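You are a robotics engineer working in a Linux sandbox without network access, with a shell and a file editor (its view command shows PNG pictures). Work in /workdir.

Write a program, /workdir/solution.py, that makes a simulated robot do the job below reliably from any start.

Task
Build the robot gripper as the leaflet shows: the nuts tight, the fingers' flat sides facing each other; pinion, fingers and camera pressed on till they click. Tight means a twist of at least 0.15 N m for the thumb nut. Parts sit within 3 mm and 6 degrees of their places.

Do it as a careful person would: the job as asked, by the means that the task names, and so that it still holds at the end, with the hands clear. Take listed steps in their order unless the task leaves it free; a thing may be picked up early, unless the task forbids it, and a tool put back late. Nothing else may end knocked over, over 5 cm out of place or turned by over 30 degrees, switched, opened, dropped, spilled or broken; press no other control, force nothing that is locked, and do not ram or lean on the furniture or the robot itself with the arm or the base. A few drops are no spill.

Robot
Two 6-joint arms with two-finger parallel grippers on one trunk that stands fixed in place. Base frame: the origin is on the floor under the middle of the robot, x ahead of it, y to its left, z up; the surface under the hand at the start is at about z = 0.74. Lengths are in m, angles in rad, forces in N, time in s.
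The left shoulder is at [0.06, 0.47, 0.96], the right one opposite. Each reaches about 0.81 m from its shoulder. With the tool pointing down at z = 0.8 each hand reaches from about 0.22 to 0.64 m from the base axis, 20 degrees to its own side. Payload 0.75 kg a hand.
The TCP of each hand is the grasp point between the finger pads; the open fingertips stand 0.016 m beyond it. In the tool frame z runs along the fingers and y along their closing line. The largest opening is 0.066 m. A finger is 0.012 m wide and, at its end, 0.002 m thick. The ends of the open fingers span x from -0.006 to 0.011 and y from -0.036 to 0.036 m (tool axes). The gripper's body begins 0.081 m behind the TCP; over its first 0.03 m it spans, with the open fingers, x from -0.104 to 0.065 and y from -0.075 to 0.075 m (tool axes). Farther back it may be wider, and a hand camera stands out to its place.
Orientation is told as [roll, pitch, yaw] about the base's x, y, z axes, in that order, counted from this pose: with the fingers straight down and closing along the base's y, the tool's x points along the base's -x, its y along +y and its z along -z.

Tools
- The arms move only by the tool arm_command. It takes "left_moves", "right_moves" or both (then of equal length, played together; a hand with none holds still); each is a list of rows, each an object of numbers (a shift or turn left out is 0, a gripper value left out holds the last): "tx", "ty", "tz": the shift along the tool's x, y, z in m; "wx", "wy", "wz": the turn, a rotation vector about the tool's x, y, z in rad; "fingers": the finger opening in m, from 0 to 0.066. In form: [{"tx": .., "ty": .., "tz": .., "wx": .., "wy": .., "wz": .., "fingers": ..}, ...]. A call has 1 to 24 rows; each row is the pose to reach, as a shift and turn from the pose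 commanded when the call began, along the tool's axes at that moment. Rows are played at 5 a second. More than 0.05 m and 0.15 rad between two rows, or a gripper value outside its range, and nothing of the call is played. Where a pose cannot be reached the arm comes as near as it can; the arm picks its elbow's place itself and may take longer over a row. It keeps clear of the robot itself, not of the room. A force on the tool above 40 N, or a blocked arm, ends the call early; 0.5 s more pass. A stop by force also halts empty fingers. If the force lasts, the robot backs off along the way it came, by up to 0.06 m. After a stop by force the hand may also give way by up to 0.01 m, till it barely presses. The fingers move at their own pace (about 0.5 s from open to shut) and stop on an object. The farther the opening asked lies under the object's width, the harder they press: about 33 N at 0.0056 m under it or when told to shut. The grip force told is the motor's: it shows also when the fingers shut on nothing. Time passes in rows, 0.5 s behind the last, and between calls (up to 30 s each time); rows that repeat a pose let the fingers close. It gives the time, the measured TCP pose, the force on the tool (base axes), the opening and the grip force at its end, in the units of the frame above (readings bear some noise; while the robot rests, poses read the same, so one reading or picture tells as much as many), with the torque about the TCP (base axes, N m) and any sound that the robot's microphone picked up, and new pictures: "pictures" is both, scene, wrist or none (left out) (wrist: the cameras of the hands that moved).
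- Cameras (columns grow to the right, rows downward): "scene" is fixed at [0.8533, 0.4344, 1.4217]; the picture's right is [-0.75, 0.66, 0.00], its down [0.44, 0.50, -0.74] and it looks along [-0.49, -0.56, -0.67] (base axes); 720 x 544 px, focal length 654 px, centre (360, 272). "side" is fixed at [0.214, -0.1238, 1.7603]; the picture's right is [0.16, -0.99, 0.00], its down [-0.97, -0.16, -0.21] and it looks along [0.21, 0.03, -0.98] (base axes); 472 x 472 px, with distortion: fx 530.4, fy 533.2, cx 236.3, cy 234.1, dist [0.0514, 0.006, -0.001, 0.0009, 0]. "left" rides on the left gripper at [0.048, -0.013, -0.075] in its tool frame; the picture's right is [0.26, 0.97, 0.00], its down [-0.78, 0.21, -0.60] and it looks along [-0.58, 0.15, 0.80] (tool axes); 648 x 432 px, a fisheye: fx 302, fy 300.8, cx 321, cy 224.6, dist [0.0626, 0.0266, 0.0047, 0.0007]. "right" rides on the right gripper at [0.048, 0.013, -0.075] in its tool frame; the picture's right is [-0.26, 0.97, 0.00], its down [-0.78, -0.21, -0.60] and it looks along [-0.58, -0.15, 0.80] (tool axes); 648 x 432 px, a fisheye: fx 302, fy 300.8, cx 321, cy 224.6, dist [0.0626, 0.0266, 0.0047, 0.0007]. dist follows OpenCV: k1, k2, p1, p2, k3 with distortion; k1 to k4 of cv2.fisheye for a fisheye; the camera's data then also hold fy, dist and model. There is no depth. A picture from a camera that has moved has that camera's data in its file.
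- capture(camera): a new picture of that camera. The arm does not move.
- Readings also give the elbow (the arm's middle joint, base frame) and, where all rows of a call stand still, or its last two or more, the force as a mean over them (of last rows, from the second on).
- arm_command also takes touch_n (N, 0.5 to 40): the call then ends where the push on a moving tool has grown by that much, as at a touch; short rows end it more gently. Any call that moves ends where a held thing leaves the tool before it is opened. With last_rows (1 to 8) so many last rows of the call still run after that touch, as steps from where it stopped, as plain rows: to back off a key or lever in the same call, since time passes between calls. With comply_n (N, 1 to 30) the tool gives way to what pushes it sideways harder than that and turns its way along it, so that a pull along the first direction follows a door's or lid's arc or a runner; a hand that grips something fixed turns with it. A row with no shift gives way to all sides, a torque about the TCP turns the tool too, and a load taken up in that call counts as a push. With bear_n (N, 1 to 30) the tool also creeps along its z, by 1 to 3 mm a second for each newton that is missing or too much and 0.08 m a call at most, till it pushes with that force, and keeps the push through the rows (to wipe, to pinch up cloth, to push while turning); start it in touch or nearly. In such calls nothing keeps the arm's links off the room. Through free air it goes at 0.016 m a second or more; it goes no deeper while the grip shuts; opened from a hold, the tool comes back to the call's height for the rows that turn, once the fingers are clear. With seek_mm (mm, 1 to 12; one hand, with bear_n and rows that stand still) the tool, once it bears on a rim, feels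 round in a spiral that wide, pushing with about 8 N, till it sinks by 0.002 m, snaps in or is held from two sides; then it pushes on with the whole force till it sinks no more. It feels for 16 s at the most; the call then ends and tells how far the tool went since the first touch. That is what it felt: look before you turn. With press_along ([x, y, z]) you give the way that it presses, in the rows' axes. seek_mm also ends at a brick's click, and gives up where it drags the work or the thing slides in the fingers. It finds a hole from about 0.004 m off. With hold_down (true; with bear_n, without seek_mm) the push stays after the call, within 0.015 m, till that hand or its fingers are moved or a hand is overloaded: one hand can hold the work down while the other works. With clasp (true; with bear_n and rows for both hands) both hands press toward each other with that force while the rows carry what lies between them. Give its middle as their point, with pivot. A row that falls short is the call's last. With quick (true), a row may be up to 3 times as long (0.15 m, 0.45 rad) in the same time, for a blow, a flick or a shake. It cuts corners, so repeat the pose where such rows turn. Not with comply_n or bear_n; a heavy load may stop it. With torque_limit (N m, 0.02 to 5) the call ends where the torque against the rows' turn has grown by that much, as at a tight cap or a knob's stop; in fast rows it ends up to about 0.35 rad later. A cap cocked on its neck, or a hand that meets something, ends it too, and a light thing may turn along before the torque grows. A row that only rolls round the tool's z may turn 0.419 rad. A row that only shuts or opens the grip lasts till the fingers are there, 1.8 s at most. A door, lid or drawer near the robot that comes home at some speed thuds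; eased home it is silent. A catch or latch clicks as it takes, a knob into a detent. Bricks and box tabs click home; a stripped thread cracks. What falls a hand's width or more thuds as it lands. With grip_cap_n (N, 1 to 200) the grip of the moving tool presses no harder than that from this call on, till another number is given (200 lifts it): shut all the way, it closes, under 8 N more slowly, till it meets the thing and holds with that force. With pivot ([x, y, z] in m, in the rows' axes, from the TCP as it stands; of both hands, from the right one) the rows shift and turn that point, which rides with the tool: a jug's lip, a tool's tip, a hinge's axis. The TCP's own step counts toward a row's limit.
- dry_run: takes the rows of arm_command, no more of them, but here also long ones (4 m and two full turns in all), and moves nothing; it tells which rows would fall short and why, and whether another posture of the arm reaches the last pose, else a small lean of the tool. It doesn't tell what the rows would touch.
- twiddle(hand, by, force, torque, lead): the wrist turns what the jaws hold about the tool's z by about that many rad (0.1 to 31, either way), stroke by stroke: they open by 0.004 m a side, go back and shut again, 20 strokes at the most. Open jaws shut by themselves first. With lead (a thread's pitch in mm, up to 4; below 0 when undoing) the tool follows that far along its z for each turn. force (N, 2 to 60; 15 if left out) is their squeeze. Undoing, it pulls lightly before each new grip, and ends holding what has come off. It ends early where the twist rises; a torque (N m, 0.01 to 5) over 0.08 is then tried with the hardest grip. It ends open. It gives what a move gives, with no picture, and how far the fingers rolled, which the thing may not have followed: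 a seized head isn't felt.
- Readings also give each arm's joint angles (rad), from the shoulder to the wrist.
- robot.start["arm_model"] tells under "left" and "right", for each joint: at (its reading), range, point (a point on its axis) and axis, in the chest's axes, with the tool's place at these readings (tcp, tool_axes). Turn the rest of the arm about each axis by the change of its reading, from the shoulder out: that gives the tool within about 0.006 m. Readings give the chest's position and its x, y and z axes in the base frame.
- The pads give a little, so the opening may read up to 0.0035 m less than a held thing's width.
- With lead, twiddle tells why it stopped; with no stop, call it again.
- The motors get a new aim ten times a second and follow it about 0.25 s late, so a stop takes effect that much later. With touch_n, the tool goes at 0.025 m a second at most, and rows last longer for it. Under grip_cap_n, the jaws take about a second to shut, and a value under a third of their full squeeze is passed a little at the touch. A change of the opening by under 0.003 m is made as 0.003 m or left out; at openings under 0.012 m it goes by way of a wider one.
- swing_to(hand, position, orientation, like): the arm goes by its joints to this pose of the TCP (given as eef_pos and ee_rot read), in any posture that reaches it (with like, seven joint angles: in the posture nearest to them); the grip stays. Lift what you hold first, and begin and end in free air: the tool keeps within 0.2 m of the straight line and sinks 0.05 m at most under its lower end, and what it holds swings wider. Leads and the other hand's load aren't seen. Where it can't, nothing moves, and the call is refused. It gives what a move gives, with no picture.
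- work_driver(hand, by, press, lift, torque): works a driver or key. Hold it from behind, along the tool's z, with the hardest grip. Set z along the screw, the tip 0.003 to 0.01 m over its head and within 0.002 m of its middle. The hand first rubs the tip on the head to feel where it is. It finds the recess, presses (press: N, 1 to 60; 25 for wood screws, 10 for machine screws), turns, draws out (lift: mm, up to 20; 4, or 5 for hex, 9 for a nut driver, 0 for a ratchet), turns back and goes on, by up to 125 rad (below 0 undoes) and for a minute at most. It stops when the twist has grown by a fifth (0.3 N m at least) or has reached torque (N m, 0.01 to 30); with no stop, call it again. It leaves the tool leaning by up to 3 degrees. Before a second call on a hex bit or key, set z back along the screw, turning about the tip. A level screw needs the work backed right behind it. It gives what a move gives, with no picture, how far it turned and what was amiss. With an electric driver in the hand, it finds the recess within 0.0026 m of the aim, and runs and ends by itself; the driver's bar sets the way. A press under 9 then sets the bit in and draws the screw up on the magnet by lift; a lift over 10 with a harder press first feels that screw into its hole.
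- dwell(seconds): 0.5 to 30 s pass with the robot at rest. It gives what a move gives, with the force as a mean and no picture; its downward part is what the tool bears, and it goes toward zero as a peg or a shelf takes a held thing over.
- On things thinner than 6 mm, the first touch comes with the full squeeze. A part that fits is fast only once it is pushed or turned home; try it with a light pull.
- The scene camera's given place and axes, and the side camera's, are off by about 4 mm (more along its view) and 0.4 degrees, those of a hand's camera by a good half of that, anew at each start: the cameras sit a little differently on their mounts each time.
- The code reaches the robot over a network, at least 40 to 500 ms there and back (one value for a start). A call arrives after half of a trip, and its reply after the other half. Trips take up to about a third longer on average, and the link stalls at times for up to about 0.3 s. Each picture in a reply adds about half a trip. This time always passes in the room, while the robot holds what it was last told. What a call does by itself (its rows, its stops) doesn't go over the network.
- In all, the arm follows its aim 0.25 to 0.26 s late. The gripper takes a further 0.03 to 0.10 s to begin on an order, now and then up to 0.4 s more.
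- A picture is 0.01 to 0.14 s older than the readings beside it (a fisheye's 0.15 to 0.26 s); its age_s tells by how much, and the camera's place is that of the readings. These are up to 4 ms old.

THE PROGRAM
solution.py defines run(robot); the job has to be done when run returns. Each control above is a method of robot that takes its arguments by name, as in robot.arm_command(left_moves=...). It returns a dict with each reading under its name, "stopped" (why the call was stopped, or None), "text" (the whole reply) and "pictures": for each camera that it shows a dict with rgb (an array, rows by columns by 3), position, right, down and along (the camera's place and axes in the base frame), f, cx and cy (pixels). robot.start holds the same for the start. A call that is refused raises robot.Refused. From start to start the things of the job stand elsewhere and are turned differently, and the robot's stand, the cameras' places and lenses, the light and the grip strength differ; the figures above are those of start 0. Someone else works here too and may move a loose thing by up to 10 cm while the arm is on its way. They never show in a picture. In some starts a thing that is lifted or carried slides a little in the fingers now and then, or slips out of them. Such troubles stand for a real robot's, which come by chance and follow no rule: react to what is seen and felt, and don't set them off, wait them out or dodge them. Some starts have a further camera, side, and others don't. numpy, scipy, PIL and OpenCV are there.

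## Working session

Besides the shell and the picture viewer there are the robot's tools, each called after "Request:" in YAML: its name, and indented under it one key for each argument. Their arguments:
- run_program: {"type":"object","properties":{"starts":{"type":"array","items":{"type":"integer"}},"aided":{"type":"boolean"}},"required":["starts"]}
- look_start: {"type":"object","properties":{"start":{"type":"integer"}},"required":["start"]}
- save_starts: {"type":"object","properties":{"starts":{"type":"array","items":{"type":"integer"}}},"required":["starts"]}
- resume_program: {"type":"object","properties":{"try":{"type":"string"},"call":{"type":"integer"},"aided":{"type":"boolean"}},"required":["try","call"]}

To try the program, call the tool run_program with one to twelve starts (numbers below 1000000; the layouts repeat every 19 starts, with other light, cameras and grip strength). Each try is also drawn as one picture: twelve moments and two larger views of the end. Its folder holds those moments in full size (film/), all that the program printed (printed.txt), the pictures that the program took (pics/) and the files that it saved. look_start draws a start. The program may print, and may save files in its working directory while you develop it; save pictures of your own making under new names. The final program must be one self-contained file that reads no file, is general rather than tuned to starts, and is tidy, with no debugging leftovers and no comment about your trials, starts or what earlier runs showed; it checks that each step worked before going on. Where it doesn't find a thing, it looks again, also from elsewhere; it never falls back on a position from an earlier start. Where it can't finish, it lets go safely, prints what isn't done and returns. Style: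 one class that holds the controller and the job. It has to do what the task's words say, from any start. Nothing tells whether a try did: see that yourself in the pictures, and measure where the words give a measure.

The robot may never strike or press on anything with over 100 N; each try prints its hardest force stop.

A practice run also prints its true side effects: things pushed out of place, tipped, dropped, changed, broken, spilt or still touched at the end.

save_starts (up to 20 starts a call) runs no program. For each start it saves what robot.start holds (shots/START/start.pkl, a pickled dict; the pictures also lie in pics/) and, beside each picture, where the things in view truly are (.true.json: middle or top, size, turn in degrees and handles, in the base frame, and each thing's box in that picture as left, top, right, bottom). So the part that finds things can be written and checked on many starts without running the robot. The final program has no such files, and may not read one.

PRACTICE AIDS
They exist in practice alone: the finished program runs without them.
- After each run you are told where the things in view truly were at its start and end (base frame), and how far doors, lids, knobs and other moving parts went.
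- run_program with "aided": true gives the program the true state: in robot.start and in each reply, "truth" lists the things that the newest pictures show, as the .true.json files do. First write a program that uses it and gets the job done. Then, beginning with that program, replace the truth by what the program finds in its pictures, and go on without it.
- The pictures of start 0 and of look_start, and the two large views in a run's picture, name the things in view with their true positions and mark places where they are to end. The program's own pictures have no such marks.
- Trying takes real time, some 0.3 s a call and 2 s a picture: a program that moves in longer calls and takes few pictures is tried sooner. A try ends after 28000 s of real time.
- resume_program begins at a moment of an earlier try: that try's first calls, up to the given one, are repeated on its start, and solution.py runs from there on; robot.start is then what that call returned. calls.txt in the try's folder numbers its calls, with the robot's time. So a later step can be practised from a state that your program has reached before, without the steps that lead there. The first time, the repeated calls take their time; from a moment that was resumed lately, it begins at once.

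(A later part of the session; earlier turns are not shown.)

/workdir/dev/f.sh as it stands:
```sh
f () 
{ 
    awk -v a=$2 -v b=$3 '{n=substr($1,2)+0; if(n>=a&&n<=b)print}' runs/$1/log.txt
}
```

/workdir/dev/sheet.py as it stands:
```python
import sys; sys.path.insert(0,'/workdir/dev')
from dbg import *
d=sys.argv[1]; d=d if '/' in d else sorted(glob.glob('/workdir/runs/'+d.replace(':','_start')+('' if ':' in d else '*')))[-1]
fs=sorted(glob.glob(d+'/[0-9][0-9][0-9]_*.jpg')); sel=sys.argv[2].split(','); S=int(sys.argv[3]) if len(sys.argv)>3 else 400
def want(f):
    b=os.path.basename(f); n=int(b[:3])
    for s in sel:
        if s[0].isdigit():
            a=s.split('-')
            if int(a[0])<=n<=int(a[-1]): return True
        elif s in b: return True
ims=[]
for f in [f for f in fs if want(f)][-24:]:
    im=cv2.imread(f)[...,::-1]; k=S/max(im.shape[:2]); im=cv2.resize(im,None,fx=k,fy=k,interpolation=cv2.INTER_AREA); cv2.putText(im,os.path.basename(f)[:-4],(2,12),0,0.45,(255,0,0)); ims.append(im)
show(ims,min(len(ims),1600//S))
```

View /workdir/tmp/a.png

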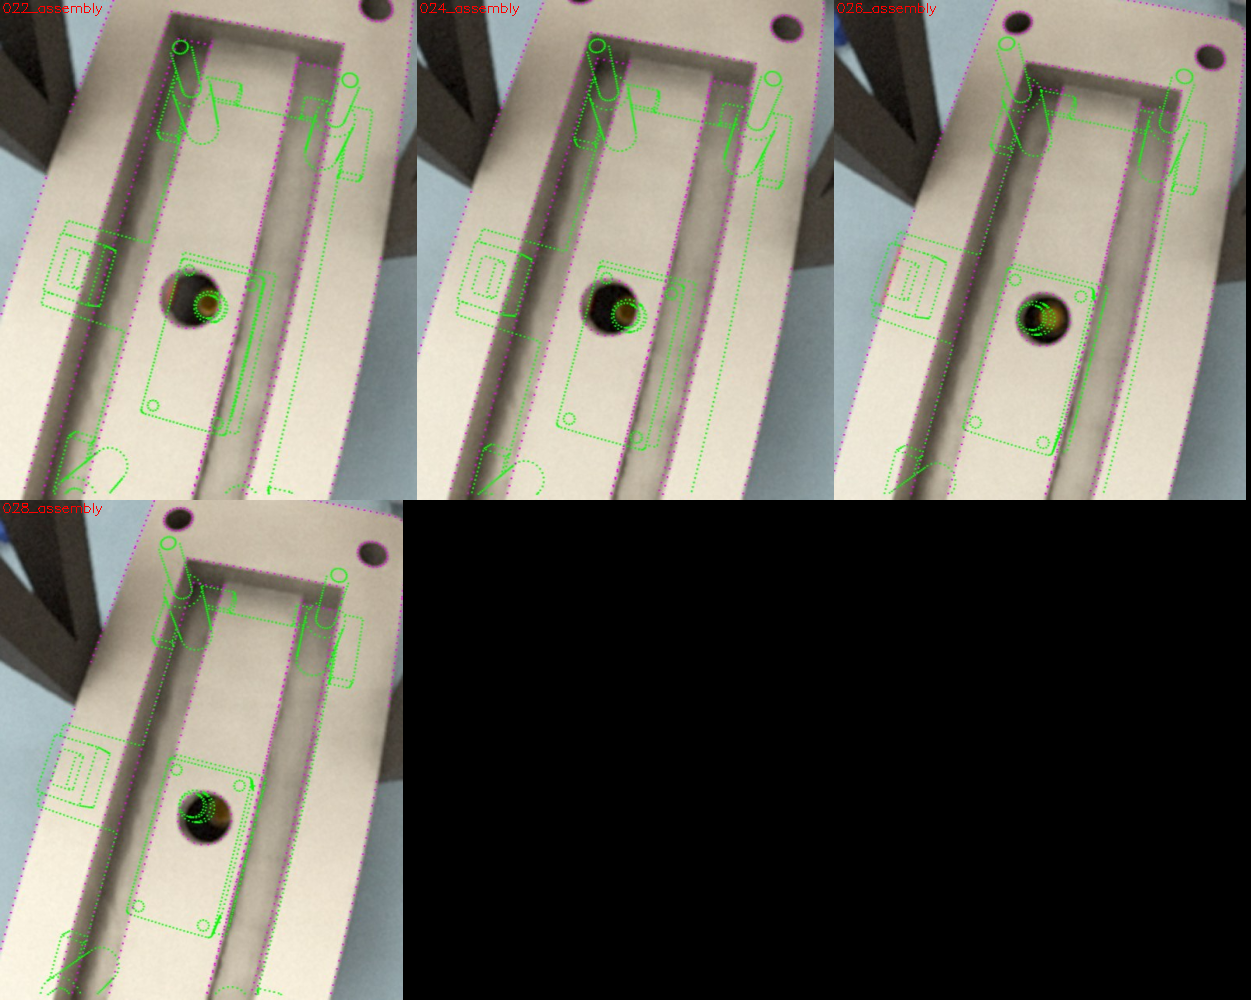

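```bash
cd /workdir; for s in 10 3; do echo == $s; grep -E "TRY camera|SINK|PRESS|HOME|TROUBLE" runs/035_start$s/log.txt | awk '/TRY camera/{f=1} f' | cut -c1-175 | awk 'NR<=12 || NR>=50'; done; echo; grep -E "TRY pinion|TROUBLE|hold" runs/035_start3/log.txt | awk '/TRY pinion/{f=1} f' | head -16 | cut -c1-170
```

```text
== 10
[761 2332] TRY camera 1 [-1.7 -0.8] aim [0. 0.] z 10.3 [ 0.3 -0.3  0. ] enc 814.6 Fz 3.2 bias [ 1.3  0.7 -1.3] 
[762 2336] TRY camera 2 [-0.1 -0.6] aim [0. 0.] z -1.7 [-0.2 -0.2 -0.3] enc 801.9 Fz 7.4 bias [ 1.4  1.  -1.3] 
[763 2341] TRY camera 3 [-0.2  0.7] aim [0.  0.2] z -2.8 [ 0.2 -0.2 -0. ] enc 800.3 Fz 6.9 bias [ 1.5  0.8 -1.3] 
[764 2343] SINK left 8.4 F [-1.9 -0.1  6.8] [  5  26   5   0 -11  -2] 
[765 2346] TRY camera 4 [-0.2  0.9] aim [0.2 0. ] z -2.0 [ 0.2 -0.  -0.3] enc 801.4 Fz 6.8 bias [ 1.7  0.5 -1.3] 
[766 2350] TRY camera 5 [-0.2  0.3] aim [0.2 0. ] z -2.7 [ 0.1  0.1 -0.2] enc 800.8 Fz 6.7 bias [ 1.8  0.4 -1.3] 
[767 2353] SINK left 8.2 F [-2.3  1.9  8. ] [ 4 27  2 -3 -8  0] 
[768 2356] TRY camera 6 [-0.1 -0. ] aim [ 0.5 -0.2] z -2.0 [ 0.1  0.  -0.2] enc 801.3 Fz 8.4 bias [ 2.   0.3 -1.3] 
[769 2360] TRY camera 7 [-0.3  0.7] aim [0.8 0. ] z -3.2 [ 0.2  0.3 -0.1] enc 800.1 Fz 5.7 bias [ 2.4  0.1 -1.3] 
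[770 2362] SINK left 8.2 F [-2.2  2.8  9.2] [  4  26   4   0 -10  -4] 
[771 2366] TRY camera 8 [ 0.9 -0.6] aim [ 0.8 -0.2] z -1.2 [-0.2  0.1 -0.2] enc 802.0 Fz 8.3 bias [ 2.3  0.3 -1.3] 
[772 2369] TRY camera 9 [-0.2 -0.8] aim [0.8 0.2] z -1.5 [-0.1  0.6  0. ] enc 801.8 Fz 8.5 bias [ 2.5  0.6 -1.3] 
[810 2504] TRY camera 41 [-0.3  0.5] aim [-1.2 -0.5] z -2.3 [-0.1 -0.4  0.4] enc 799.5 Fz 6.0 bias [ 1.1 -1.4 -1.3] 
[811 2507] SINK left 7.8 F [-4.5  3.8 10.2] [ 3 25 -2 -3 -8 -7] 
[812 2510] TRY camera 42 [-3.1 -2.1] aim [-1.2 -0.5] z 0.3 [ 0.3  0.1 -0.5] enc 801.7 Fz 10.3 bias [ 1.7 -0.9 -1.3] 
[813 2514] TRY camera 43 [-0.1 -0.7] aim [-1.2 -0.5] z -0.7 [-0.3 -0.3  0.3] enc 800.8 Fz 7.1 bias [ 1.3 -0.8 -1.3] 
[814 2518] TRY camera 44 [-0.1 -0.4] aim [-1.2 -0.5] z -1.0 [-0.2 -0.1 -0.1] enc 800.6 Fz 7.2 bias [ 0.9 -0.8 -1.3] 
[815 2522] TRY camera 45 [-0.3  0.9] aim [-1.2 -0.2] z -2.3 [ 0.2 -0.1  0.2] enc 799.6 Fz 5.7 bias [ 0.6 -1.2 -1.3] 
[816 2524] SINK left 7.9 F [-6.5  6.3  7.1] [ 4 27 -6 -6 -3 -1] 
[816 2524] TROUBLE the camera does not go on
[831 2566] TRY camera 1 [-3.1  1.5] aim [0. 0.] z 8.4 [-0.3 -1.1 -0.1] enc 813.6 Fz 1.7 bias [ 2.4 -1.3  0.6] 
[832 2570] TRY camera 2 [0.6 0.3] aim [0. 0.] z -2.9 [-0.2 -0.7  0.1] enc 801.9 Fz 4.7 bias [ 2.1 -1.4  0.6] 
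[834 2574] SINK left 5.0 F [-2.6  1.2  9.3] [ 2 33 -1 -1 -6  0] 
[835 2576] PRESS 14 dz -1.3 F [ 11.6 -12.9   9.6] 
[836 2578] PRESS 21 dz -5.4 F [ 7.8 -6.2 11.6] ['heard: snap']
== 3
[694 2166] TRY camera 1 [-1.5  1.5] aim [0. 0.] z 4.3 [ 1.2  1.3 -0.1] enc 807.8 Fz 0.8 bias [ 0.6 -1.2  3.7] 
[695 2170] TRY camera 2 [ 1.4 -1.2] aim [0. 0.] z -0.9 [-0.2 -0.5 -0.1] enc 801.7 Fz 5.7 bias [-0.1 -0.5  3.7] 
[696 2173] TRY camera 3 [-0.1 -0.4] aim [0. 0.] z -1.7 [-0.1  0.6  0. ] enc 801.4 Fz 5.0 bias [-0.2 -0.3  3.7] 
[697 2177] TRY camera 4 [-0.  -1.1] aim [0.  0.2] z -0.8 [-0.3  0.1 -0.2] enc 802.1 Fz 5.4 bias [-0.2  0.1  3.7] 
[698 2181] TRY camera 5 [-0.1 -0. ] aim [0.  0.2] z -2.0 [-0.1 -0.4 -0.1] enc 800.8 Fz 4.6 bias [-0.1  0.2  3.7] 
[699 2185] TRY camera 6 [-0.4  1.3] aim [0.  0.5] z -1.6 [-0.  -0.7 -0. ] enc 801.5 Fz 5.6 bias [ 0.1 -0.   3.7] 
[700 2188] TRY camera 7 [-0.2 -1.1] aim [0.2 0.2] z -1.2 [-0.3 -0.3 -0.2] enc 802.0 Fz 6.0 bias [0.3 0.4 3.7] 
[701 2192] TRY camera 8 [-0.3  1.4] aim [0.5 0.2] z -1.5 [ 0.3 -0.5  0.2] enc 801.4 Fz 4.7 bias [0.7 0.  3.7] 
[702 2196] TRY camera 9 [-0.2 -1.2] aim [0.5 0.2] z -1.1 [-0.3 -0.2 -0. ] enc 802.0 Fz 4.4 bias [0.9 0.5 3.7] 
[703 2200] TRY camera 10 [-0.5  0.7] aim [0.5 0.2] z -2.0 [0.  0.2 0.3] enc 801.6 Fz 4.4 bias [1.2 0.3 3.7] 
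[704 2203] TRY camera 11 [-0.6  0.8] aim [0.5 0.2] z -2.0 [ 0.1  0.2 -0.1] enc 801.3 Fz 4.7 bias [1.6 0.1 3.7] 
[705 2207] TRY camera 12 [-0.3  0.9] aim [0.8 0.2] z -1.8 [ 0.2  0.3 -0.4] enc 801.4 Fz 3.8 bias [ 2.  -0.1  3.7] 
[753 2378] TRY camera 4 [-0.9 -0.4] aim [0.  0.2] z -1.1 [ 0.1  0.  -0.4] enc 797.4 Fz 6.9 bias [ 2.  -0.3  3.3] 
[754 2383] TRY camera 5 [-0.9 -0.1] aim [0.2 0.2] z -1.6 [0.1 1.6 0.1] enc 797.3 Fz 6.3 bias [ 2.1 -0.2  3.3] 
[755 2386] TRY camera 6 [-1.   0.5] aim [0.2 0.2] z -2.6 [0.1 0.5 0. ] enc 796.5 Fz 5.4 bias [ 2.5 -0.3  3.3] 
[757 2390] SINK left 4.4 F [-9.4 12.8 13.6] [  5  24  14   1 -23 -14] 
[758 2392] PRESS 14 dz -0.3 F [ 1.9 -5.7 11.3] 
[759 2394] PRESS 21 dz -4.6 F [  9.2 -16.5  14.3] ['heard: snap']

[95 343] TRY pinion 1 [ 1.  -0.2] aim [0. 0.] z 5.7 [1.2 0.2 0.3] enc 841.0 Fz 2.8 bias [-0.7 -0.2  2. ] 
[96 347]   hold sup 0.59 n 140 in 0.88 [ 0.3  0.1  0.   6.7 -9.6  0.2] #42
[96 347] TRY pinion 2 [ 1.3 -1.8] aim [0. 0.] z -0.6 [10.3  3.6  0.2] enc 834.2 Fz 4.7 bias [-1.4  1.   2. ] 
[97 351]   hold sup 0.56 n 140 in 0.79 [ 0.3  0.3  0.2  0.1  0.2 -0. ] #44
[97 351] TRY pinion 3 [0.6 0.4] aim [0. 0.] z 0.2 [-0.4 -0.1 -0.1] enc 832.9 Fz 6.6 bias [-1.7  1.   2. ] 
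[98 355]   hold sup 0.54 n 141 in 0.80 [ 0.4  0.2  0.3  0.4 -0.4  0. ] #46
[98 355] TRY pinion 4 [-1.4 -0.3] aim [-0.2  0. ] z 0.4 [ 0.2  0.3 -0. ] enc 833.1 Fz 6.8 bias [-1.3  1.3  2. ] 
[99 358]   hold sup 0.59 n 142 in 0.72 [ 0.4  0.3  0.1  0.  -0.2  0. ] #48
[99 358] TRY pinion 5 [-0.6  0.3] aim [ 0.  -0.2] z -4.8 [ 0.6  0.1 -0.2] enc 828.1 Fz 4.6 bias [-1.2  1.2  2. ] 
[106 372]   hold sup 0.54 n 92 in 0.60 [-5.7 -3.3  5.8 -5.7  8.5 -0.3] #50
[106 372] TRY pinion 6 [ 3.2 -5.4] aim [ 0.  -0.2] z 1.2 [-9.4 -3.1 -0.5] enc 828.3 Fz 4.4 bias [-1.7  0.8  2. ] 
[107 378]   hold sup 0.56 n 90 in 0.61 [-0.1 -0.1 -0.2  0.1 -0.5  0. ] #52
[107 378] TRY pinion 7 [ 0.  -1.6] aim [ 0.  -0.2] z -0.4 [ 0.1 -0.1 -0.2] enc 828.7 Fz 8.2 bias [-1.7  1.2  2. ] 
[108 381]   hold sup 0.62 n 90 in 0.64 [ 0.1  0.   0.  -0.1 -0.2 -0. ] #54
[108 381] TRY pinion 8 [1.5 0.2] aim [0. 0.] z -0.3 [ 0.1 -0.5  0.1] enc 828.8 Fz 6.3 bias [-2.2  1.2  2. ] 
[109 385]   hold sup 0.58 n 90 in 0.60 [-0.1 -0.1 -0.1 -0.1 -0.1 -0. ] #56
```

```bash
cd /workdir; grep -E "TRY pad|SINK|PRESS|HOME|TROUBLE|  hold" runs/035_start1/log.txt | awk '/TRY pad/{f=1} f' | cut -c1-165 | awk 'NR<=16 || (NR>=92 && NR<125)'; for s in 1 2 3 4 5 7 8 10 11 13 17; do grep -B1 "TRY track" runs/035_start$s/log.txt | grep -v '^--' | head -6 | cut -c1-110 | grep assembly | tr '\n' ' '; echo; done
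```

```text
[677 1988] TRY pad 1 [-3.6  0.3] aim [0. 0.] z 2.7 [-0.6  0.2  0.2] enc 901.3 Fz 0.5 bias [ 2.3 -0.4  5.4] 
[678 1992]   hold sup 0.63 n 76 in 0.88 [ 0.1  0.   0.6 -0.2  0.1  0.1] #333
[678 1992] TRY pad 2 [2.6 2.3] aim [0. 0.] z 1.7 [ 0.3 -0.2  0.2] enc 899.5 Fz 5.0 bias [ 1.4 -1.4  5.4] 
[679 1995]   hold sup 0.63 n 74 in 0.86 [ 0.1  0.1  0.4 -0.1  0.   0. ] #336
[679 1995] TRY pad 3 [-0.6 -0.1] aim [0. 0.] z 0.1 [ 0.3 -0.1  0. ] enc 897.6 Fz 5.0 bias [ 1.4 -1.5  5.4] 
[680 2000]   hold sup 0.66 n 74 in 0.88 [ 0.1 -0.   0.2 -0.2  0.  -0. ] #339
[680 2000] TRY pad 4 [1.2 1.6] aim [0.2 0. ] z 0.9 [-0.   0.1 -0.1] enc 898.2 Fz 4.8 bias [ 1.6 -1.7  5.4] 
[681 2003]   hold sup 0.66 n 75 in 0.87 [ 0.1  0.1  0.2  0.1  0.  -0. ] #342
[681 2003] TRY pad 5 [1.  0.2] aim [0.2 0. ] z 0.5 [ 0.1 -0.1 -0.2] enc 897.4 Fz 4.5 bias [ 1.5 -1.9  5.4] 
[682 2007]   hold sup 0.68 n 77 in 0.87 [ 0.1  0.1  0.2 -0.   0.  -0. ] #345
[682 2007] TRY pad 6 [-0.3 -0.1] aim [0. 0.] z 1.4 [ 0.   0.1 -0.1] enc 898.3 Fz 2.9 bias [ 1.4 -1.8  5.4] 
[683 2011]   hold sup 0.65 n 77 in 0.86 [ 0.   0.   0.2 -0.1 -0.   0. ] #348
[683 2011] TRY pad 7 [ 2.4 -4. ] aim [ 0.2 -0.2] z 3.0 [ 0.2  0.  -0.1] enc 899.4 Fz 7.3 bias [ 0.6 -1.1  5.4] 
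[684 2015]   hold sup 0.69 n 78 in 0.87 [ 0.  -0.   0.1 -0.1  0.1  0. ] #351
[684 2015] TRY pad 8 [-0.3  0.1] aim [ 0.2 -0.2] z 1.6 [-0.1 -0.2 -0.2] enc 898.1 Fz 4.1 bias [ 0.8 -1.2  5.4] 
[685 2019]   hold sup 0.68 n 78 in 0.87 [ 0.1  0.  -0.   0.1  0.1 -0. ] #354
[732 2186]   hold sup 0.72 n 96 in 0.84 [ 0.1  0.2 -0.6 -1.3  0.3  0.2] #468
[733 2190]   hold sup 0.70 n 91 in 0.87 [ 0.  -0.  -0.1 -0.1  0.1  0. ] #471
[733 2190] TRY pad 1 [-2.1  0.4] aim [0. 0.] z 10.3 [0.  0.2 0.1] enc 911.9 Fz 3.1 bias [ 0.8 -0.5 -1.2] 
[734 2194]   hold sup 0.69 n 94 in 0.89 [ 0.2  0.   0.3 -0.1 -0.  -0. ] #474
[734 2194] TRY pad 2 [1.2 1.7] aim [0. 0.] z 0.6 [ 0.7 -0.5 -0.1] enc 902.0 Fz 10.6 bias [ 0.6 -1.6 -1.2] 
[735 2198]   hold sup 0.69 n 96 in 0.88 [-0.1  0.   0.  -0.   0.1  0.3] #477
[735 2198] TRY pad 3 [-1.5 -0.6] aim [0. 0.] z -6.7 [-0.3  0.4  0.1] enc 894.6 Fz 3.0 bias [ 0.9 -1.4 -1.2] 
[737 2202] SINK left 1.1 F [ 6.9  6.1 10.9] [ 3 18 11 -2  2 -3] 
[738 2204] PRESS 12 dz 0.2 F [-3.1 -3.3  8.5] 
[739 2206] PRESS 22 dz 0.0 F [ 5.8  5.6 20.7] 
[740 2206]   hold sup 0.58 n 105 in 0.90 [ 0.1  0.1  0.8 -0.2 -0.3 -0.3] #480
[740 2206] HOME [0.6 0.8 4.8] [ 0.1 -0.1 -0.1] F [-8.7 -8.3 -1.5] False
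[741 2210]   hold sup 0.56 n 119 in 0.90 [-0.   0.1  0.6 -0.1  0.1 -0.1] #483
[741 2210] TRY pad 4 [ 1.1 -1.9] aim [0. 0.] z 3.1 [ 0.6 -0.4 -0.4] enc 902.6 Fz 10.6 bias [ 0.1 -1.5 -1.2] 
[742 2215]   hold sup 0.63 n 114 in 0.88 [ 0.1  0.   0.  -0.  -0.1 -0.2] #486
[742 2215] TRY pad 5 [-1.8 -0. ] aim [0. 0.] z -6.9 [-0.4  0.3 -0.1] enc 892.9 Fz 2.8 bias [ 0.9 -1.6 -1.2] 
[744 2219] SINK left 2.7 F [ 5.8  4.6 10.9] [ 2 14 24 -2 -6 -7] 
[745 2220] PRESS 12 dz -0.1 F [-4.1 -3.4  9.4] 
[746 2222] PRESS 22 dz -0.1 F [ 2.2  2.7 20.1] 
[747 2223]   hold sup 0.62 n 115 in 0.89 [-0.1 -0.1  0.  -0.3  0.   0. ] #489
[747 2223] HOME [0.2 0.7 6.1] [-0.1  0.3 -0.1] F [-2.1 -4.  -0.3] False
[748 2226]   hold sup 0.57 n 119 in 0.88 [-0.1  0.   0.   0.   0.1  0.1] #492
[748 2226] TRY pad 6 [ 2.7 -0.3] aim [0. 0.] z 2.4 [ 0.7 -0.2 -0.1] enc 901.9 Fz 12.4 bias [ 0.1 -1.6 -1.2] 
[749 2230]   hold sup 0.60 n 118 in 0.88 [ 0.1  0.1 -0.1  0.4  0.  -0. ] #495
[749 2230] TRY pad 7 [ 1.8 -3.2] aim [0. 0.] z 3.1 [ 0.8 -0.6 -0.4] enc 903.0 Fz 13.8 bias [-0.9 -0.8 -1.2] 
[750 2234]   hold sup 0.66 n 114 in 0.87 [ 0.1 -0.1  0.1 -0.3 -0.  -0.1] #498
[750 2234] TRY pad 8 [-0.4  0.2] aim [0. 0.] z -5.1 [-0.6  0.5 -0.2] enc 894.6 Fz 2.8 bias [-0.4 -0.6 -1.2] 
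[753 2240] SINK left 2.6 F [ 5.3  4.6 11.9] [  4  17  22  -4 -12  -1] 
[754 2242] PRESS 12 dz 0.1 F [ 5.   5.7 10.6] 
[755 2243] PRESS 22 dz -0.3 F [ 4.4  4.6 20.4] 
[756 2244]   hold sup 0.63 n 114 in 0.89 [ 0.1  0.1  0.   0.4  0.  -0.2] #501
[756 2244] HOME [-0.5  0.5  2.6] [ 0.   0.7 -0.3] F [11.4 10.7  1.4] False
[782 2314]   hold sup 0.65 n 64 in 0.89 [-0.2  0.3 -0.1 -0.2 -0.2 -0.1] #522
[84 293]   assembly sup 0.00 n 0 [0. 0. 0. 0. 0. 0.] #26 [85 297]   assembly sup 0.01 n 11 [-3.4  0.2  0.1  0.   0.1 -0. ] #28 [86 300]   assembly sup 0.01 n 19 [-6.6  0.3  0.2 -0.   0.2 -0.1] #30 
[64 248]   assembly sup 0.00 n 0 [0. 0. 0. 0. 0. 0.] #24 [65 251]   assembly sup 0.00 n 0 [0. 0. 0. 0. 0. 0.] #26 
[74 285]   assembly sup 0.00 n 0 [0. 0. 0. 0. 0. 0.] #28 [75 289]   assembly sup 0.02 n 3 [ 0.7 -0.   2.8 -0.  -0.1 -0. ] #30 
[68 235]   assembly sup 0.78 n 108 [-0.  -0.   0.3  0.1 -0.7 -0. ] #27 [69 238]   assembly sup 0.84 n 129 [-0.3  0.3  0.1  0.2 -0.8 -0. ] #29 
[80 290]   assembly sup 0.75 n 111 [ 0.6  0.9  0.   0.  -0.7 -0. ] #29 [81 293]   assembly sup 0.79 n 143 [ 0.4  0.7 -0.1  0.1 -0.8  0. ] #31 
[64 257]   assembly sup 0.84 n 101 [-0.8  0.  -0.4  0.1 -0.7  0. ] #24 [65 260]   assembly sup 0.83 n 111 [-0.5 -0.1 -0.3  0.1 -0.8  0. ] #26 
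[106 378]   assembly sup 0.00 n 0 [ 0.  0.  0.  0.  0. -0.] #34 [107 382]   assembly sup 0.01 n 7 [-3.1 -0.2  0.  -0.   0.   0.1] #36 [108 385]   assembly sup 0.01 n 14 [-3.2 -0.1  3.1  0.   0.1  0. ] #38 
[76 292]   assembly sup 0.00 n 0 [0. 0. 0. 0. 0. 0.] #26 [77 296]   assembly sup 0.06 n 1 [ 0.2  0.  -0.1  0.  -0.   0. ] #28 
[56 192]   assembly sup 0.73 n 146 [-0.5  0.1 -0.2  0.1 -0.5  0. ] #20 [57 195]   assembly sup 0.79 n 159 [-0.4  0.2 -0.6  0.1 -0.7  0.1] #22 
[92 352]   assembly sup 0.00 n 0 [ 0.  0.  0.  0.  0. -0.] #36 [93 355]   assembly sup 0.00 n 0 [ 0.  0.  0.  0.  0. -0.] #38 
[87 310]   assembly sup 0.86 n 88 [-0.8 -1.1 -0.8 -0.2 -0.4 -0.1] #35 [88 313]   assembly sup 0.85 n 95 [-0.5 -1.2 -1.2 -0.3 -0.5 -0.3] #37 [89 316]   assembly sup 0.86 n 86 [-0.5 -1.4 -1.2 -0.3 -0.6 -0.3] #39 
```

```bash
cd /workdir; . dev/f.sh; f 035_start3 84 108 | grep -v assembly | cut -c1-175; f 035_start1 668 678 | cut -c1-170; python dev/sheet.py 035:3 40,42,44,48,50,52 400
```

```text
[85 311] inspect pinion 0.94 rival 0.67 tilt 1 [ 37. 335.   8.] #35
[85 311] MOVE pinion left final [29, 30] elbow [np.float64(0.87), np.float64(0.73)] w 13 [ 0.   0.  15.5]
[86 322] hover 0.93 [-0.7  1.2 -0.6 -0.2 -0.1  0. ] #36
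[87 324] down [ 1.1 -1.3  3.7  0.1 -0.2 -0.1]
[89 328] down [-0.7  1.9 -1.5 -0.3  0.1 -0. ]
[91 332] down [-0.4  0.3 -1.7 -0.2  0.1  0.2]
[92 333] shut left [-1.   0.5  0.1 -0.1  0.   0.1] open 11.4 of 13.0 33.3
[93 335]   hold sup 0.59 n 139 in 0.70 [-1.3 -0.5  0.3  0.8 -0.5  0. ] #37
[93 335] ck held2 93
[94 340]   hold sup 0.55 n 141 in 0.70 [-0.8 -0.4 -1.2 -0.7  1.2 -0. ] #38
[95 343]   hold sup 0.57 n 144 in 0.78 [-0.3 -0.3 -0.7  0.4 -0.6  0. ] #40
[95 343] TRY pinion 1 [ 1.  -0.2] aim [0. 0.] z 5.7 [1.2 0.2 0.3] enc 841.0 Fz 2.8 bias [-0.7 -0.2  2. ] 
[96 347]   hold sup 0.59 n 140 in 0.88 [ 0.3  0.1  0.   6.7 -9.6  0.2] #42
[96 347] TRY pinion 2 [ 1.3 -1.8] aim [0. 0.] z -0.6 [10.3  3.6  0.2] enc 834.2 Fz 4.7 bias [-1.4  1.   2. ] 
[97 351]   hold sup 0.56 n 140 in 0.79 [ 0.3  0.3  0.2  0.1  0.2 -0. ] #44
[97 351] TRY pinion 3 [0.6 0.4] aim [0. 0.] z 0.2 [-0.4 -0.1 -0.1] enc 832.9 Fz 6.6 bias [-1.7  1.   2. ] 
[98 355]   hold sup 0.54 n 141 in 0.80 [ 0.4  0.2  0.3  0.4 -0.4  0. ] #46
[98 355] TRY pinion 4 [-1.4 -0.3] aim [-0.2  0. ] z 0.4 [ 0.2  0.3 -0. ] enc 833.1 Fz 6.8 bias [-1.3  1.3  2. ] 
[99 358]   hold sup 0.59 n 142 in 0.72 [ 0.4  0.3  0.1  0.  -0.2  0. ] #48
[99 358] TRY pinion 5 [-0.6  0.3] aim [ 0.  -0.2] z -4.8 [ 0.6  0.1 -0.2] enc 828.1 Fz 4.6 bias [-1.2  1.2  2. ] 
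[100 360] SINK left 0.3 F [-2.4  3.   6.7] [  2  22  10 -10  -9  13] 
[101 362] PRESS 14 dz -1.3 F [ 4.8 -4.3 11.3] 
[102 364] PRESS 21 dz -1.6 F [ 2.7 -3.9 19.5] 
[103 365] PRESS 27 dz -3.1 F [ 6.  -5.8 21.7] 
[104 367] PRESS 32 dz -7.2 F [ 4.  -4.  25.4] 
[106 372]   hold sup 0.54 n 92 in 0.60 [-5.7 -3.3  5.8 -5.7  8.5 -0.3] #50
[106 372] TRY pinion 6 [ 3.2 -5.4] aim [ 0.  -0.2] z 1.2 [-9.4 -3.1 -0.5] enc 828.3 Fz 4.4 bias [-1.7  0.8  2. ] 
[107 378]   hold sup 0.56 n 90 in 0.61 [-0.1 -0.1 -0.2  0.1 -0.5  0. ] #52
[107 378] TRY pinion 7 [ 0.  -1.6] aim [ 0.  -0.2] z -0.4 [ 0.1 -0.1 -0.2] enc 828.7 Fz 8.2 bias [-1.7  1.2  2. ] 
[108 381]   hold sup 0.62 n 90 in 0.64 [ 0.1  0.   0.  -0.1 -0.2 -0. ] #54
[108 381] TRY pinion 8 [1.5 0.2] aim [0. 0.] z -0.3 [ 0.1 -0.5  0.1] enc 828.8 Fz 6.3 bias [-2.2  1.2  2. ] 
[670 1964]   assembly sup 0.77 n 1335 [ 1.4 -1.  -0.8 -0.2  0.  -0.2] #320
[670 1964]   slider -1 y 2 fill 717/1132 sup 0.65 n 419 [ 0.4  1.9 -0.2] [-0.   0.1  0.3] #321
[670 1964]   slider 1 y -1 fill 609/910 sup 0.57 n 408 [ 0.2 -1.  -0.2] [-0.1  0.1 -0.2] #322
[670 1964] PLACED finger sup 0.69 n 292 fill 0.66 [ 0.6  0.1 -0.3] [ 0.2 -0.5  1.9] #323
[670 1964] DONE 12 finger cpu 249 mem 237
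[670 1964] ck done12 670
[671 1970] inspect pad 1.01 rival 0.00 tilt 0 [-122.  -69.   11.] #324
[671 1970] open end 0.77 1
[671 1970] MOVE pad right final [15, 15] elbow [np.float64(1.21), np.float64(0.69)] w 18 [ 0.  0. 11.]
[672 1975] hover 0.98 [-0.5  0.2 -0.2  1.  -1.1 -1. ] #325
[673 1977] down [ 0.1  0.5  0.1  0.1 -0.   0.1]
[674 1978] shut right [0.3 0.2 0.5 0.  0.3 0.2] open 16.7 of 18.0 31.8
[675 1980]   hold sup 0.68 n 79 in 0.85 [ 0.2 -0.1 -1.4  0.5  0.2 -0.1] #326
[675 1980] ck held13 675
[676 1984]   hold sup 0.58 n 73 in 0.87 [ 0.   0.1  0.8 -1.   0.   0. ] #327
[676 1984]   assembly sup 0.78 n 839 [ 1.6 -1.2 -1.3 -0.2  0.2 -0.2] #328
[676 1984]   slider -1 y 2 fill 374/686 sup 0.67 n 255 [0.6 1.9 0.1] [-0.1  0.3  0.4] #329
[677 1988]   hold sup 0.63 n 75 in 0.87 [ 0.1  0.1  0.6 -0.3  0.1  0.1] #330
[677 1988]   assembly sup 0.76 n 833 [ 1.  -0.9 -1.1 -0.2  0.2 -0.2] #331
[677 1988]   slider -1 y 2 fill 284/531 sup 0.71 n 195 [0.8 2.1 0.1] [-0.1  1.   0.5] #332
[677 1988] TRY pad 1 [-3.6  0.3] aim [0. 0.] z 2.7 [-0.6  0.2  0.2] enc 901.3 Fz 0.5 bias [ 2.3 -0.4  5.4] 
[678 1992]   hold sup 0.63 n 76 in 0.88 [ 0.1  0.   0.6 -0.2  0.1  0.1] #333
[678 1992]   assembly sup 0.77 n 825 [ 0.7 -0.6 -1.1 -0.1  0.2 -0.2] #334
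[678 1992]   slider -1 y 2 fill 163/423 sup 0.66 n 150 [ 0.5  1.9 -0. ] [0.1 0.4 0.3] #335
[678 1992] TRY pad 2 [2.6 2.3] aim [0. 0.] z 1.7 [ 0.3 -0.2  0.2] enc 899.5 Fz 5.0 bias [ 1.4 -1.4  5.4] 
```

View /workdir/tmp/a.png

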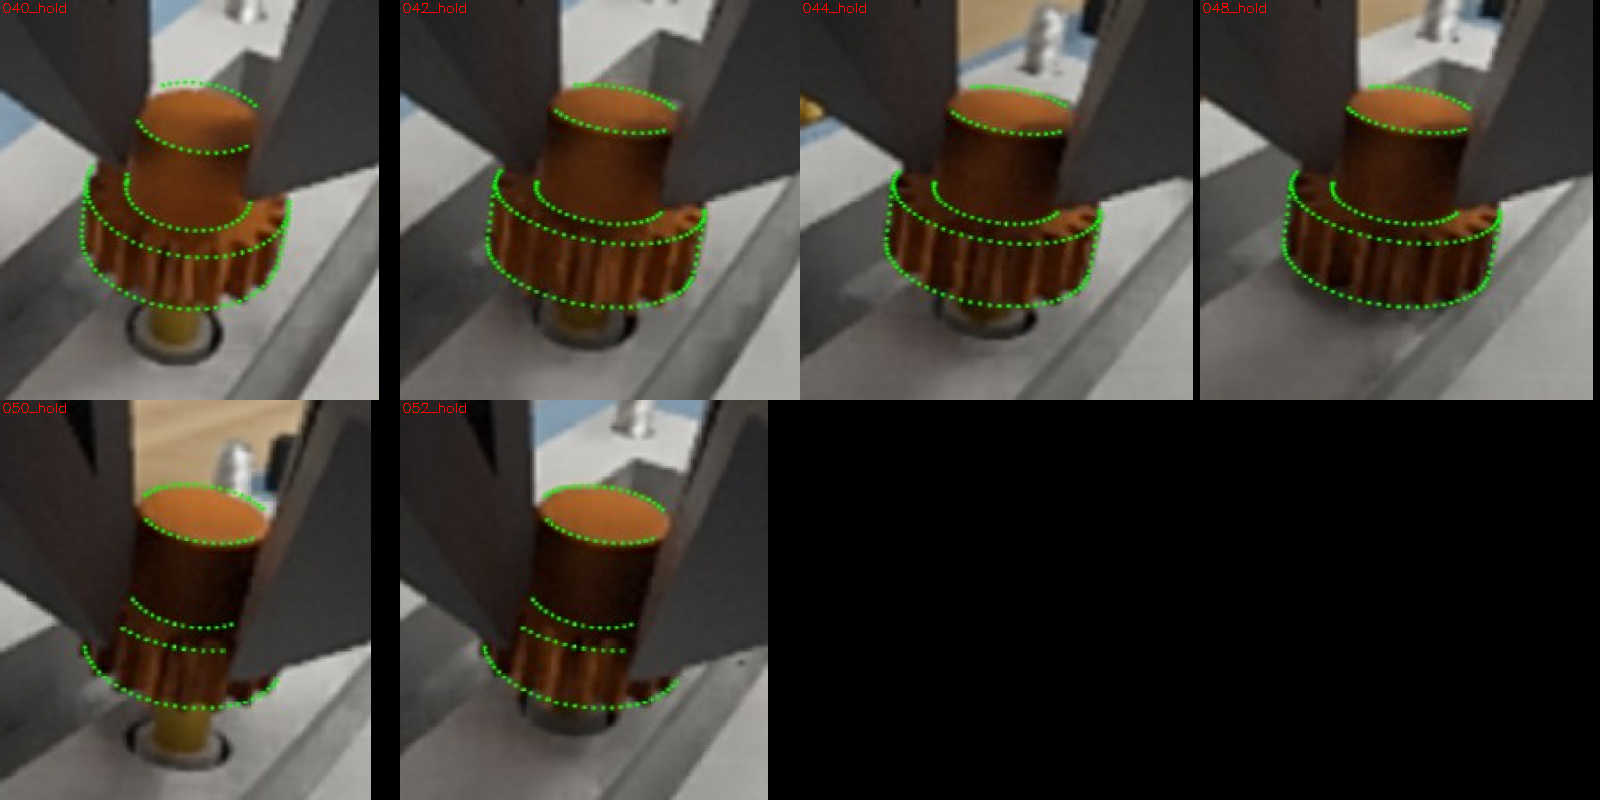

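```bash
cd /workdir; . dev/f.sh; f 035_start5 222 322 | grep -E "assembly" | cut -c1-120; python dev/sheet.py 035:5 142,144,148,152,156,158,160,162,164,168,172 400
```

```text
[232 724]   assembly sup 0.62 n 533 [1.5 0.2 1.2 0.3 0.3 0.3] #135
[233 726]   assembly sup 0.59 n 529 [1.8 1.  1.  0.4 0.2 0.1] #137
[234 729]   assembly sup 0.57 n 448 [ 1.5  0.5  1.5 -0.5  0.4  0.3] #139
[235 732]   assembly sup 0.53 n 942 [ 1.3  0.7  0.4  0.3 -0.1 -0.2] #141
[239 741]   assembly sup 0.56 n 694 [ 0.8  1.8 -1.4  0.5  0.3 -0.5] #142
[272 813]   assembly sup 0.24 n 1001 [ 3.6  2.2  0.5  0.9 -0.4 -0.4] #144
[273 820]   assembly sup 0.45 n 800 [ 0.6  2.   3.7 -0.9  0.4  0.5] #148
[275 830]   assembly sup 0.44 n 1668 [ 0.8  4.8  2.5  1.3  0.4 -0.4] #152
[279 844]   assembly sup 0.36 n 665 [ 2.9 -0.7  4.9  0.7 -0.4  0.7] #156
[280 848]   assembly sup 0.51 n 1160 [ 1.   6.2  3.1  2.7  0.7 -0.1] #158
[316 934]   assembly sup 0.07 n 649 [-2.  -0.1 -0.   1.1 -0.8  0.4] #162
[317 937]   assembly sup 0.08 n 1035 [-2.6 -1.5  0.2  0.9  0.4  1.6] #164
[319 946]   assembly sup 0.21 n 1441 [ 2.1 -0.9  0.2 -0.4 -2.6 -0.2] #168
[321 958]   assembly sup 0.20 n 1299 [ 1.4  0.7  0.   0.6 -0.2  0.2] #172
```

View /workdir/tmp/a.png

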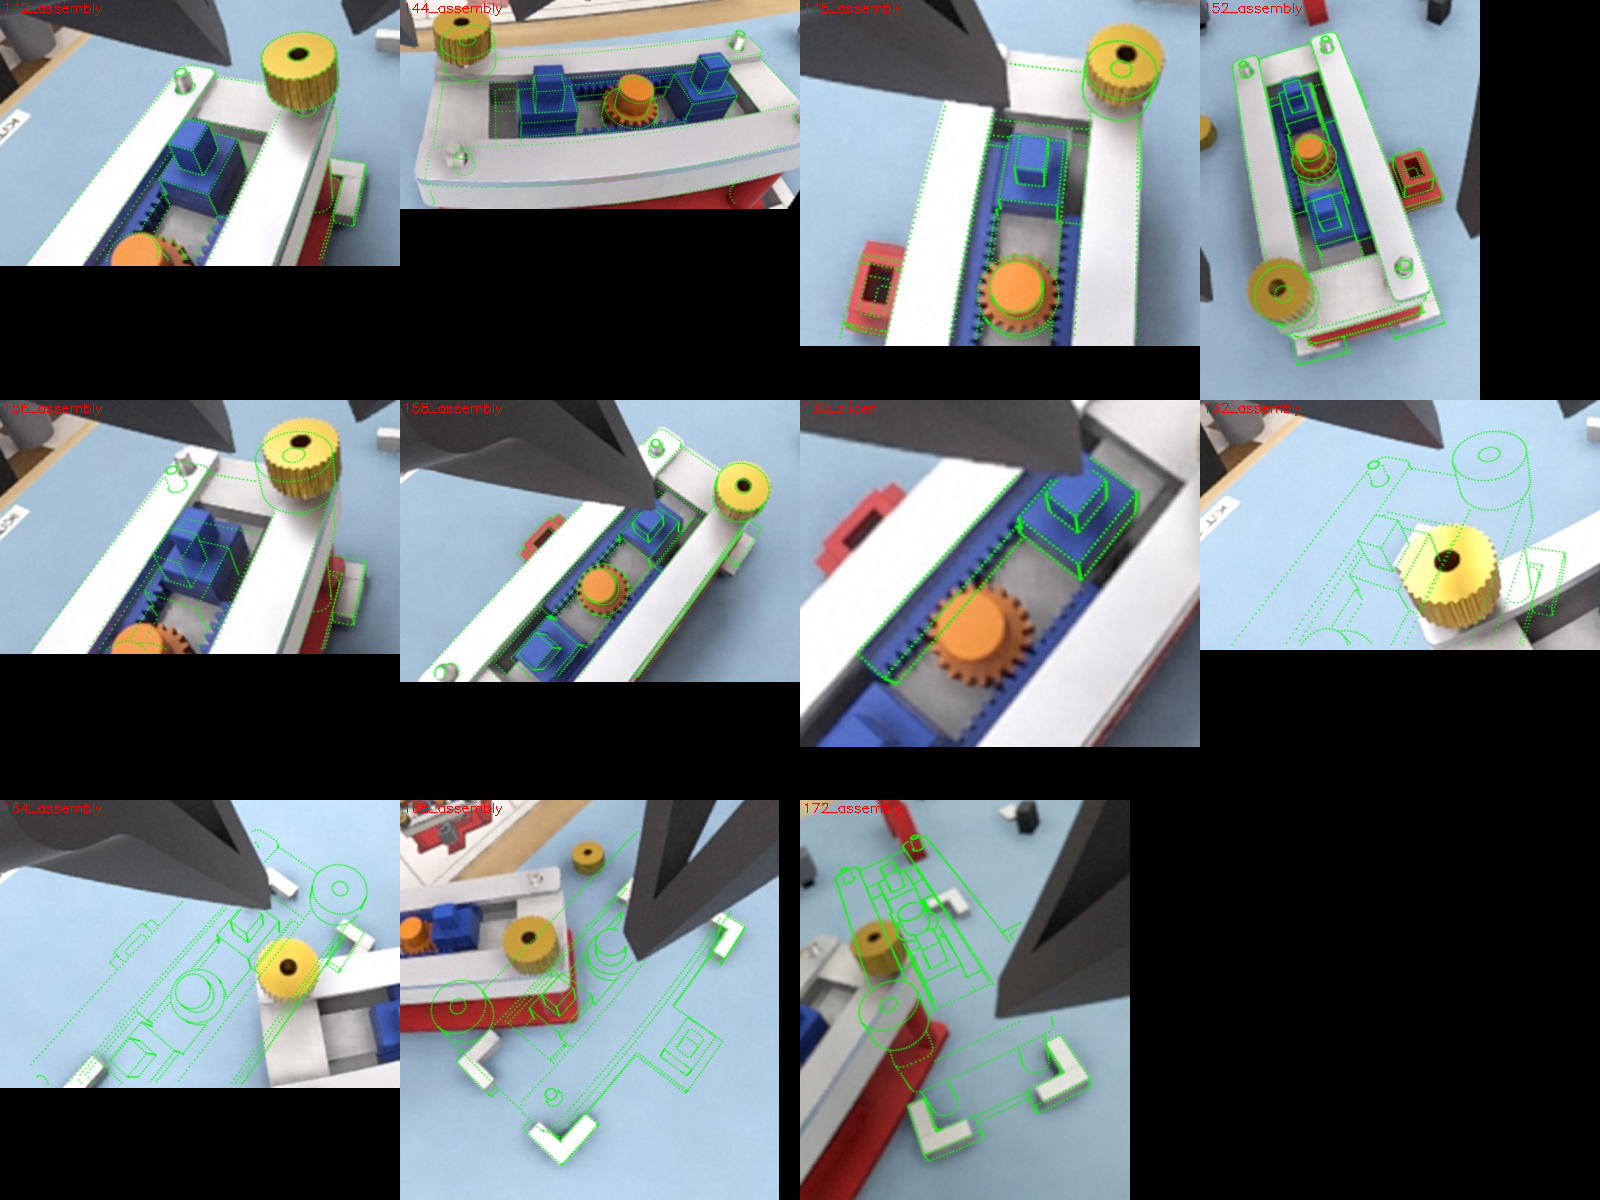

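```bash
cd /workdir; . dev/f.sh; f 035_start11 626 640 | cut -c1-260; sed -n '630,640p' runs/035_start11/calls.log | cut -c1-420; f 035_start17 638 655 | cut -c1-200
```

```text
[626 1780]   assembly sup 0.74 n 1307 [ 1.7 -0.9 -0.4  0.1 -0.  -0. ] #221
[626 1780]   slider -1 y 1 fill 1055/1383 sup 0.66 n 416 [ 0.4  1.  -0.1] [0.1 0.  0.9] #222
[626 1780]   slider 1 y 0 fill 542/630 sup 0.67 n 204 [ 0.5 -1.  -0.1] [-0.  -0.  -0.1] #223
[626 1780] PLACED finger sup 0.71 n 313 fill 0.82 [ 0.6 -0.1  0.2] [ 0.1 -0.1  2. ] #224
[626 1780] DONE 11 finger cpu 243 mem 251
[626 1780] ck done11 626
[627 1784] inspect finger 0.98 rival 0.74 tilt 0 [ -30. -210.   32.] #225
[627 1784] MOVE finger left final [38, 38] elbow [np.float64(0.39), np.float64(1.41)] w 16 [ 0. -3. 25.]
[629 1795] hover 1.00 [ 1.5 -0.2 -0.6 -0.9 -0.5  3.4] #226
[630 1797] down [ 2.1 -0.2  1.8  0.1  0.1  0. ]
[632 1801] down [ 1.3  0.7  0.8  0.2  0.1 -0. ]
[633 1802] shut left [ 0.4  0.3  1.3  0.1 -0.   0.2] open 14.8 of 16.0 33.2
[635 1804] anchor left True [ 0 -1  2  1 -1  1]
[635 1804] TROUBLE the left arm was stopped: stopped in row 6 (left hand): the force on the tool passed its limit at 40 N (the readings are from after the stop); the commanded pose is now the measured one
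[637 1806] anchor left True [ 1  1 -3 -1  3  1]
[637 1806] TROUBLE the left arm was stopped: stopped in row 4 (left hand): the force on the tool passed its limit at 40 N (the readings are from after the stop); the commanded pose is now the measured one
630 1797.4 arm_command 
631 1799.1 arm_command 
632 1800.7 arm_command 
633 1801.7 arm_command 
634 1803.3 arm_command ['stops so far: 1, the hardest at 40 N', 'stopped in row 6 (left hand): the force on the tool passed its limit at 40 N (the readings are from after the stop); the commanded pose is now the measured one']
635 1804.2 swing_to ['stops so far: 1, the hardest at 40 N']
636 1805.5 arm_command ['stops so far: 2, the hardest at 40 N', 'stopped in row 4 (left hand): the force on the tool passed its limit at 40 N (the readings are from after the stop); the commanded pose is now the measured one']
637 1806.3 swing_to ['stops so far: 2, the hardest at 40 N']
[638 1875]   assembly sup 0.74 n 1204 [ 0.8  0.4 -0.2  0.1 -0.   0.2] #286
[638 1875]   slider -1 y 1 fill 674/948 sup 0.68 n 210 [-0.4  0.8 -0. ] [-0.  -0.2  0. ] #287
[638 1875]   slider 1 y -3 fill 636/931 sup 0.66 n 304 [-0.3 -3.2 -0.1] [ 0.1  0.1 -0.3] #288
[638 1875] PLACED pad sup 0.63 n 122 fill 0.90 [-0.7  0.1  0.5] [-0.4  0.   0.1] #289
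[638 1875] DONE 13 pad cpu 253 mem 248
[638 1875] ck done13 638
[649 1910] survey 10
[651 1918] inspect pad 0.96 rival 0.62 tilt 90 [134. -23.  -4.] #290
[653 1926] inspect pad 0.90 rival 0.58 tilt 90 [134. -23.  -4.] #291
[653 1926] open end 0.60 2
[653 1926] TROUBLE no grip takes the pad to its place
```

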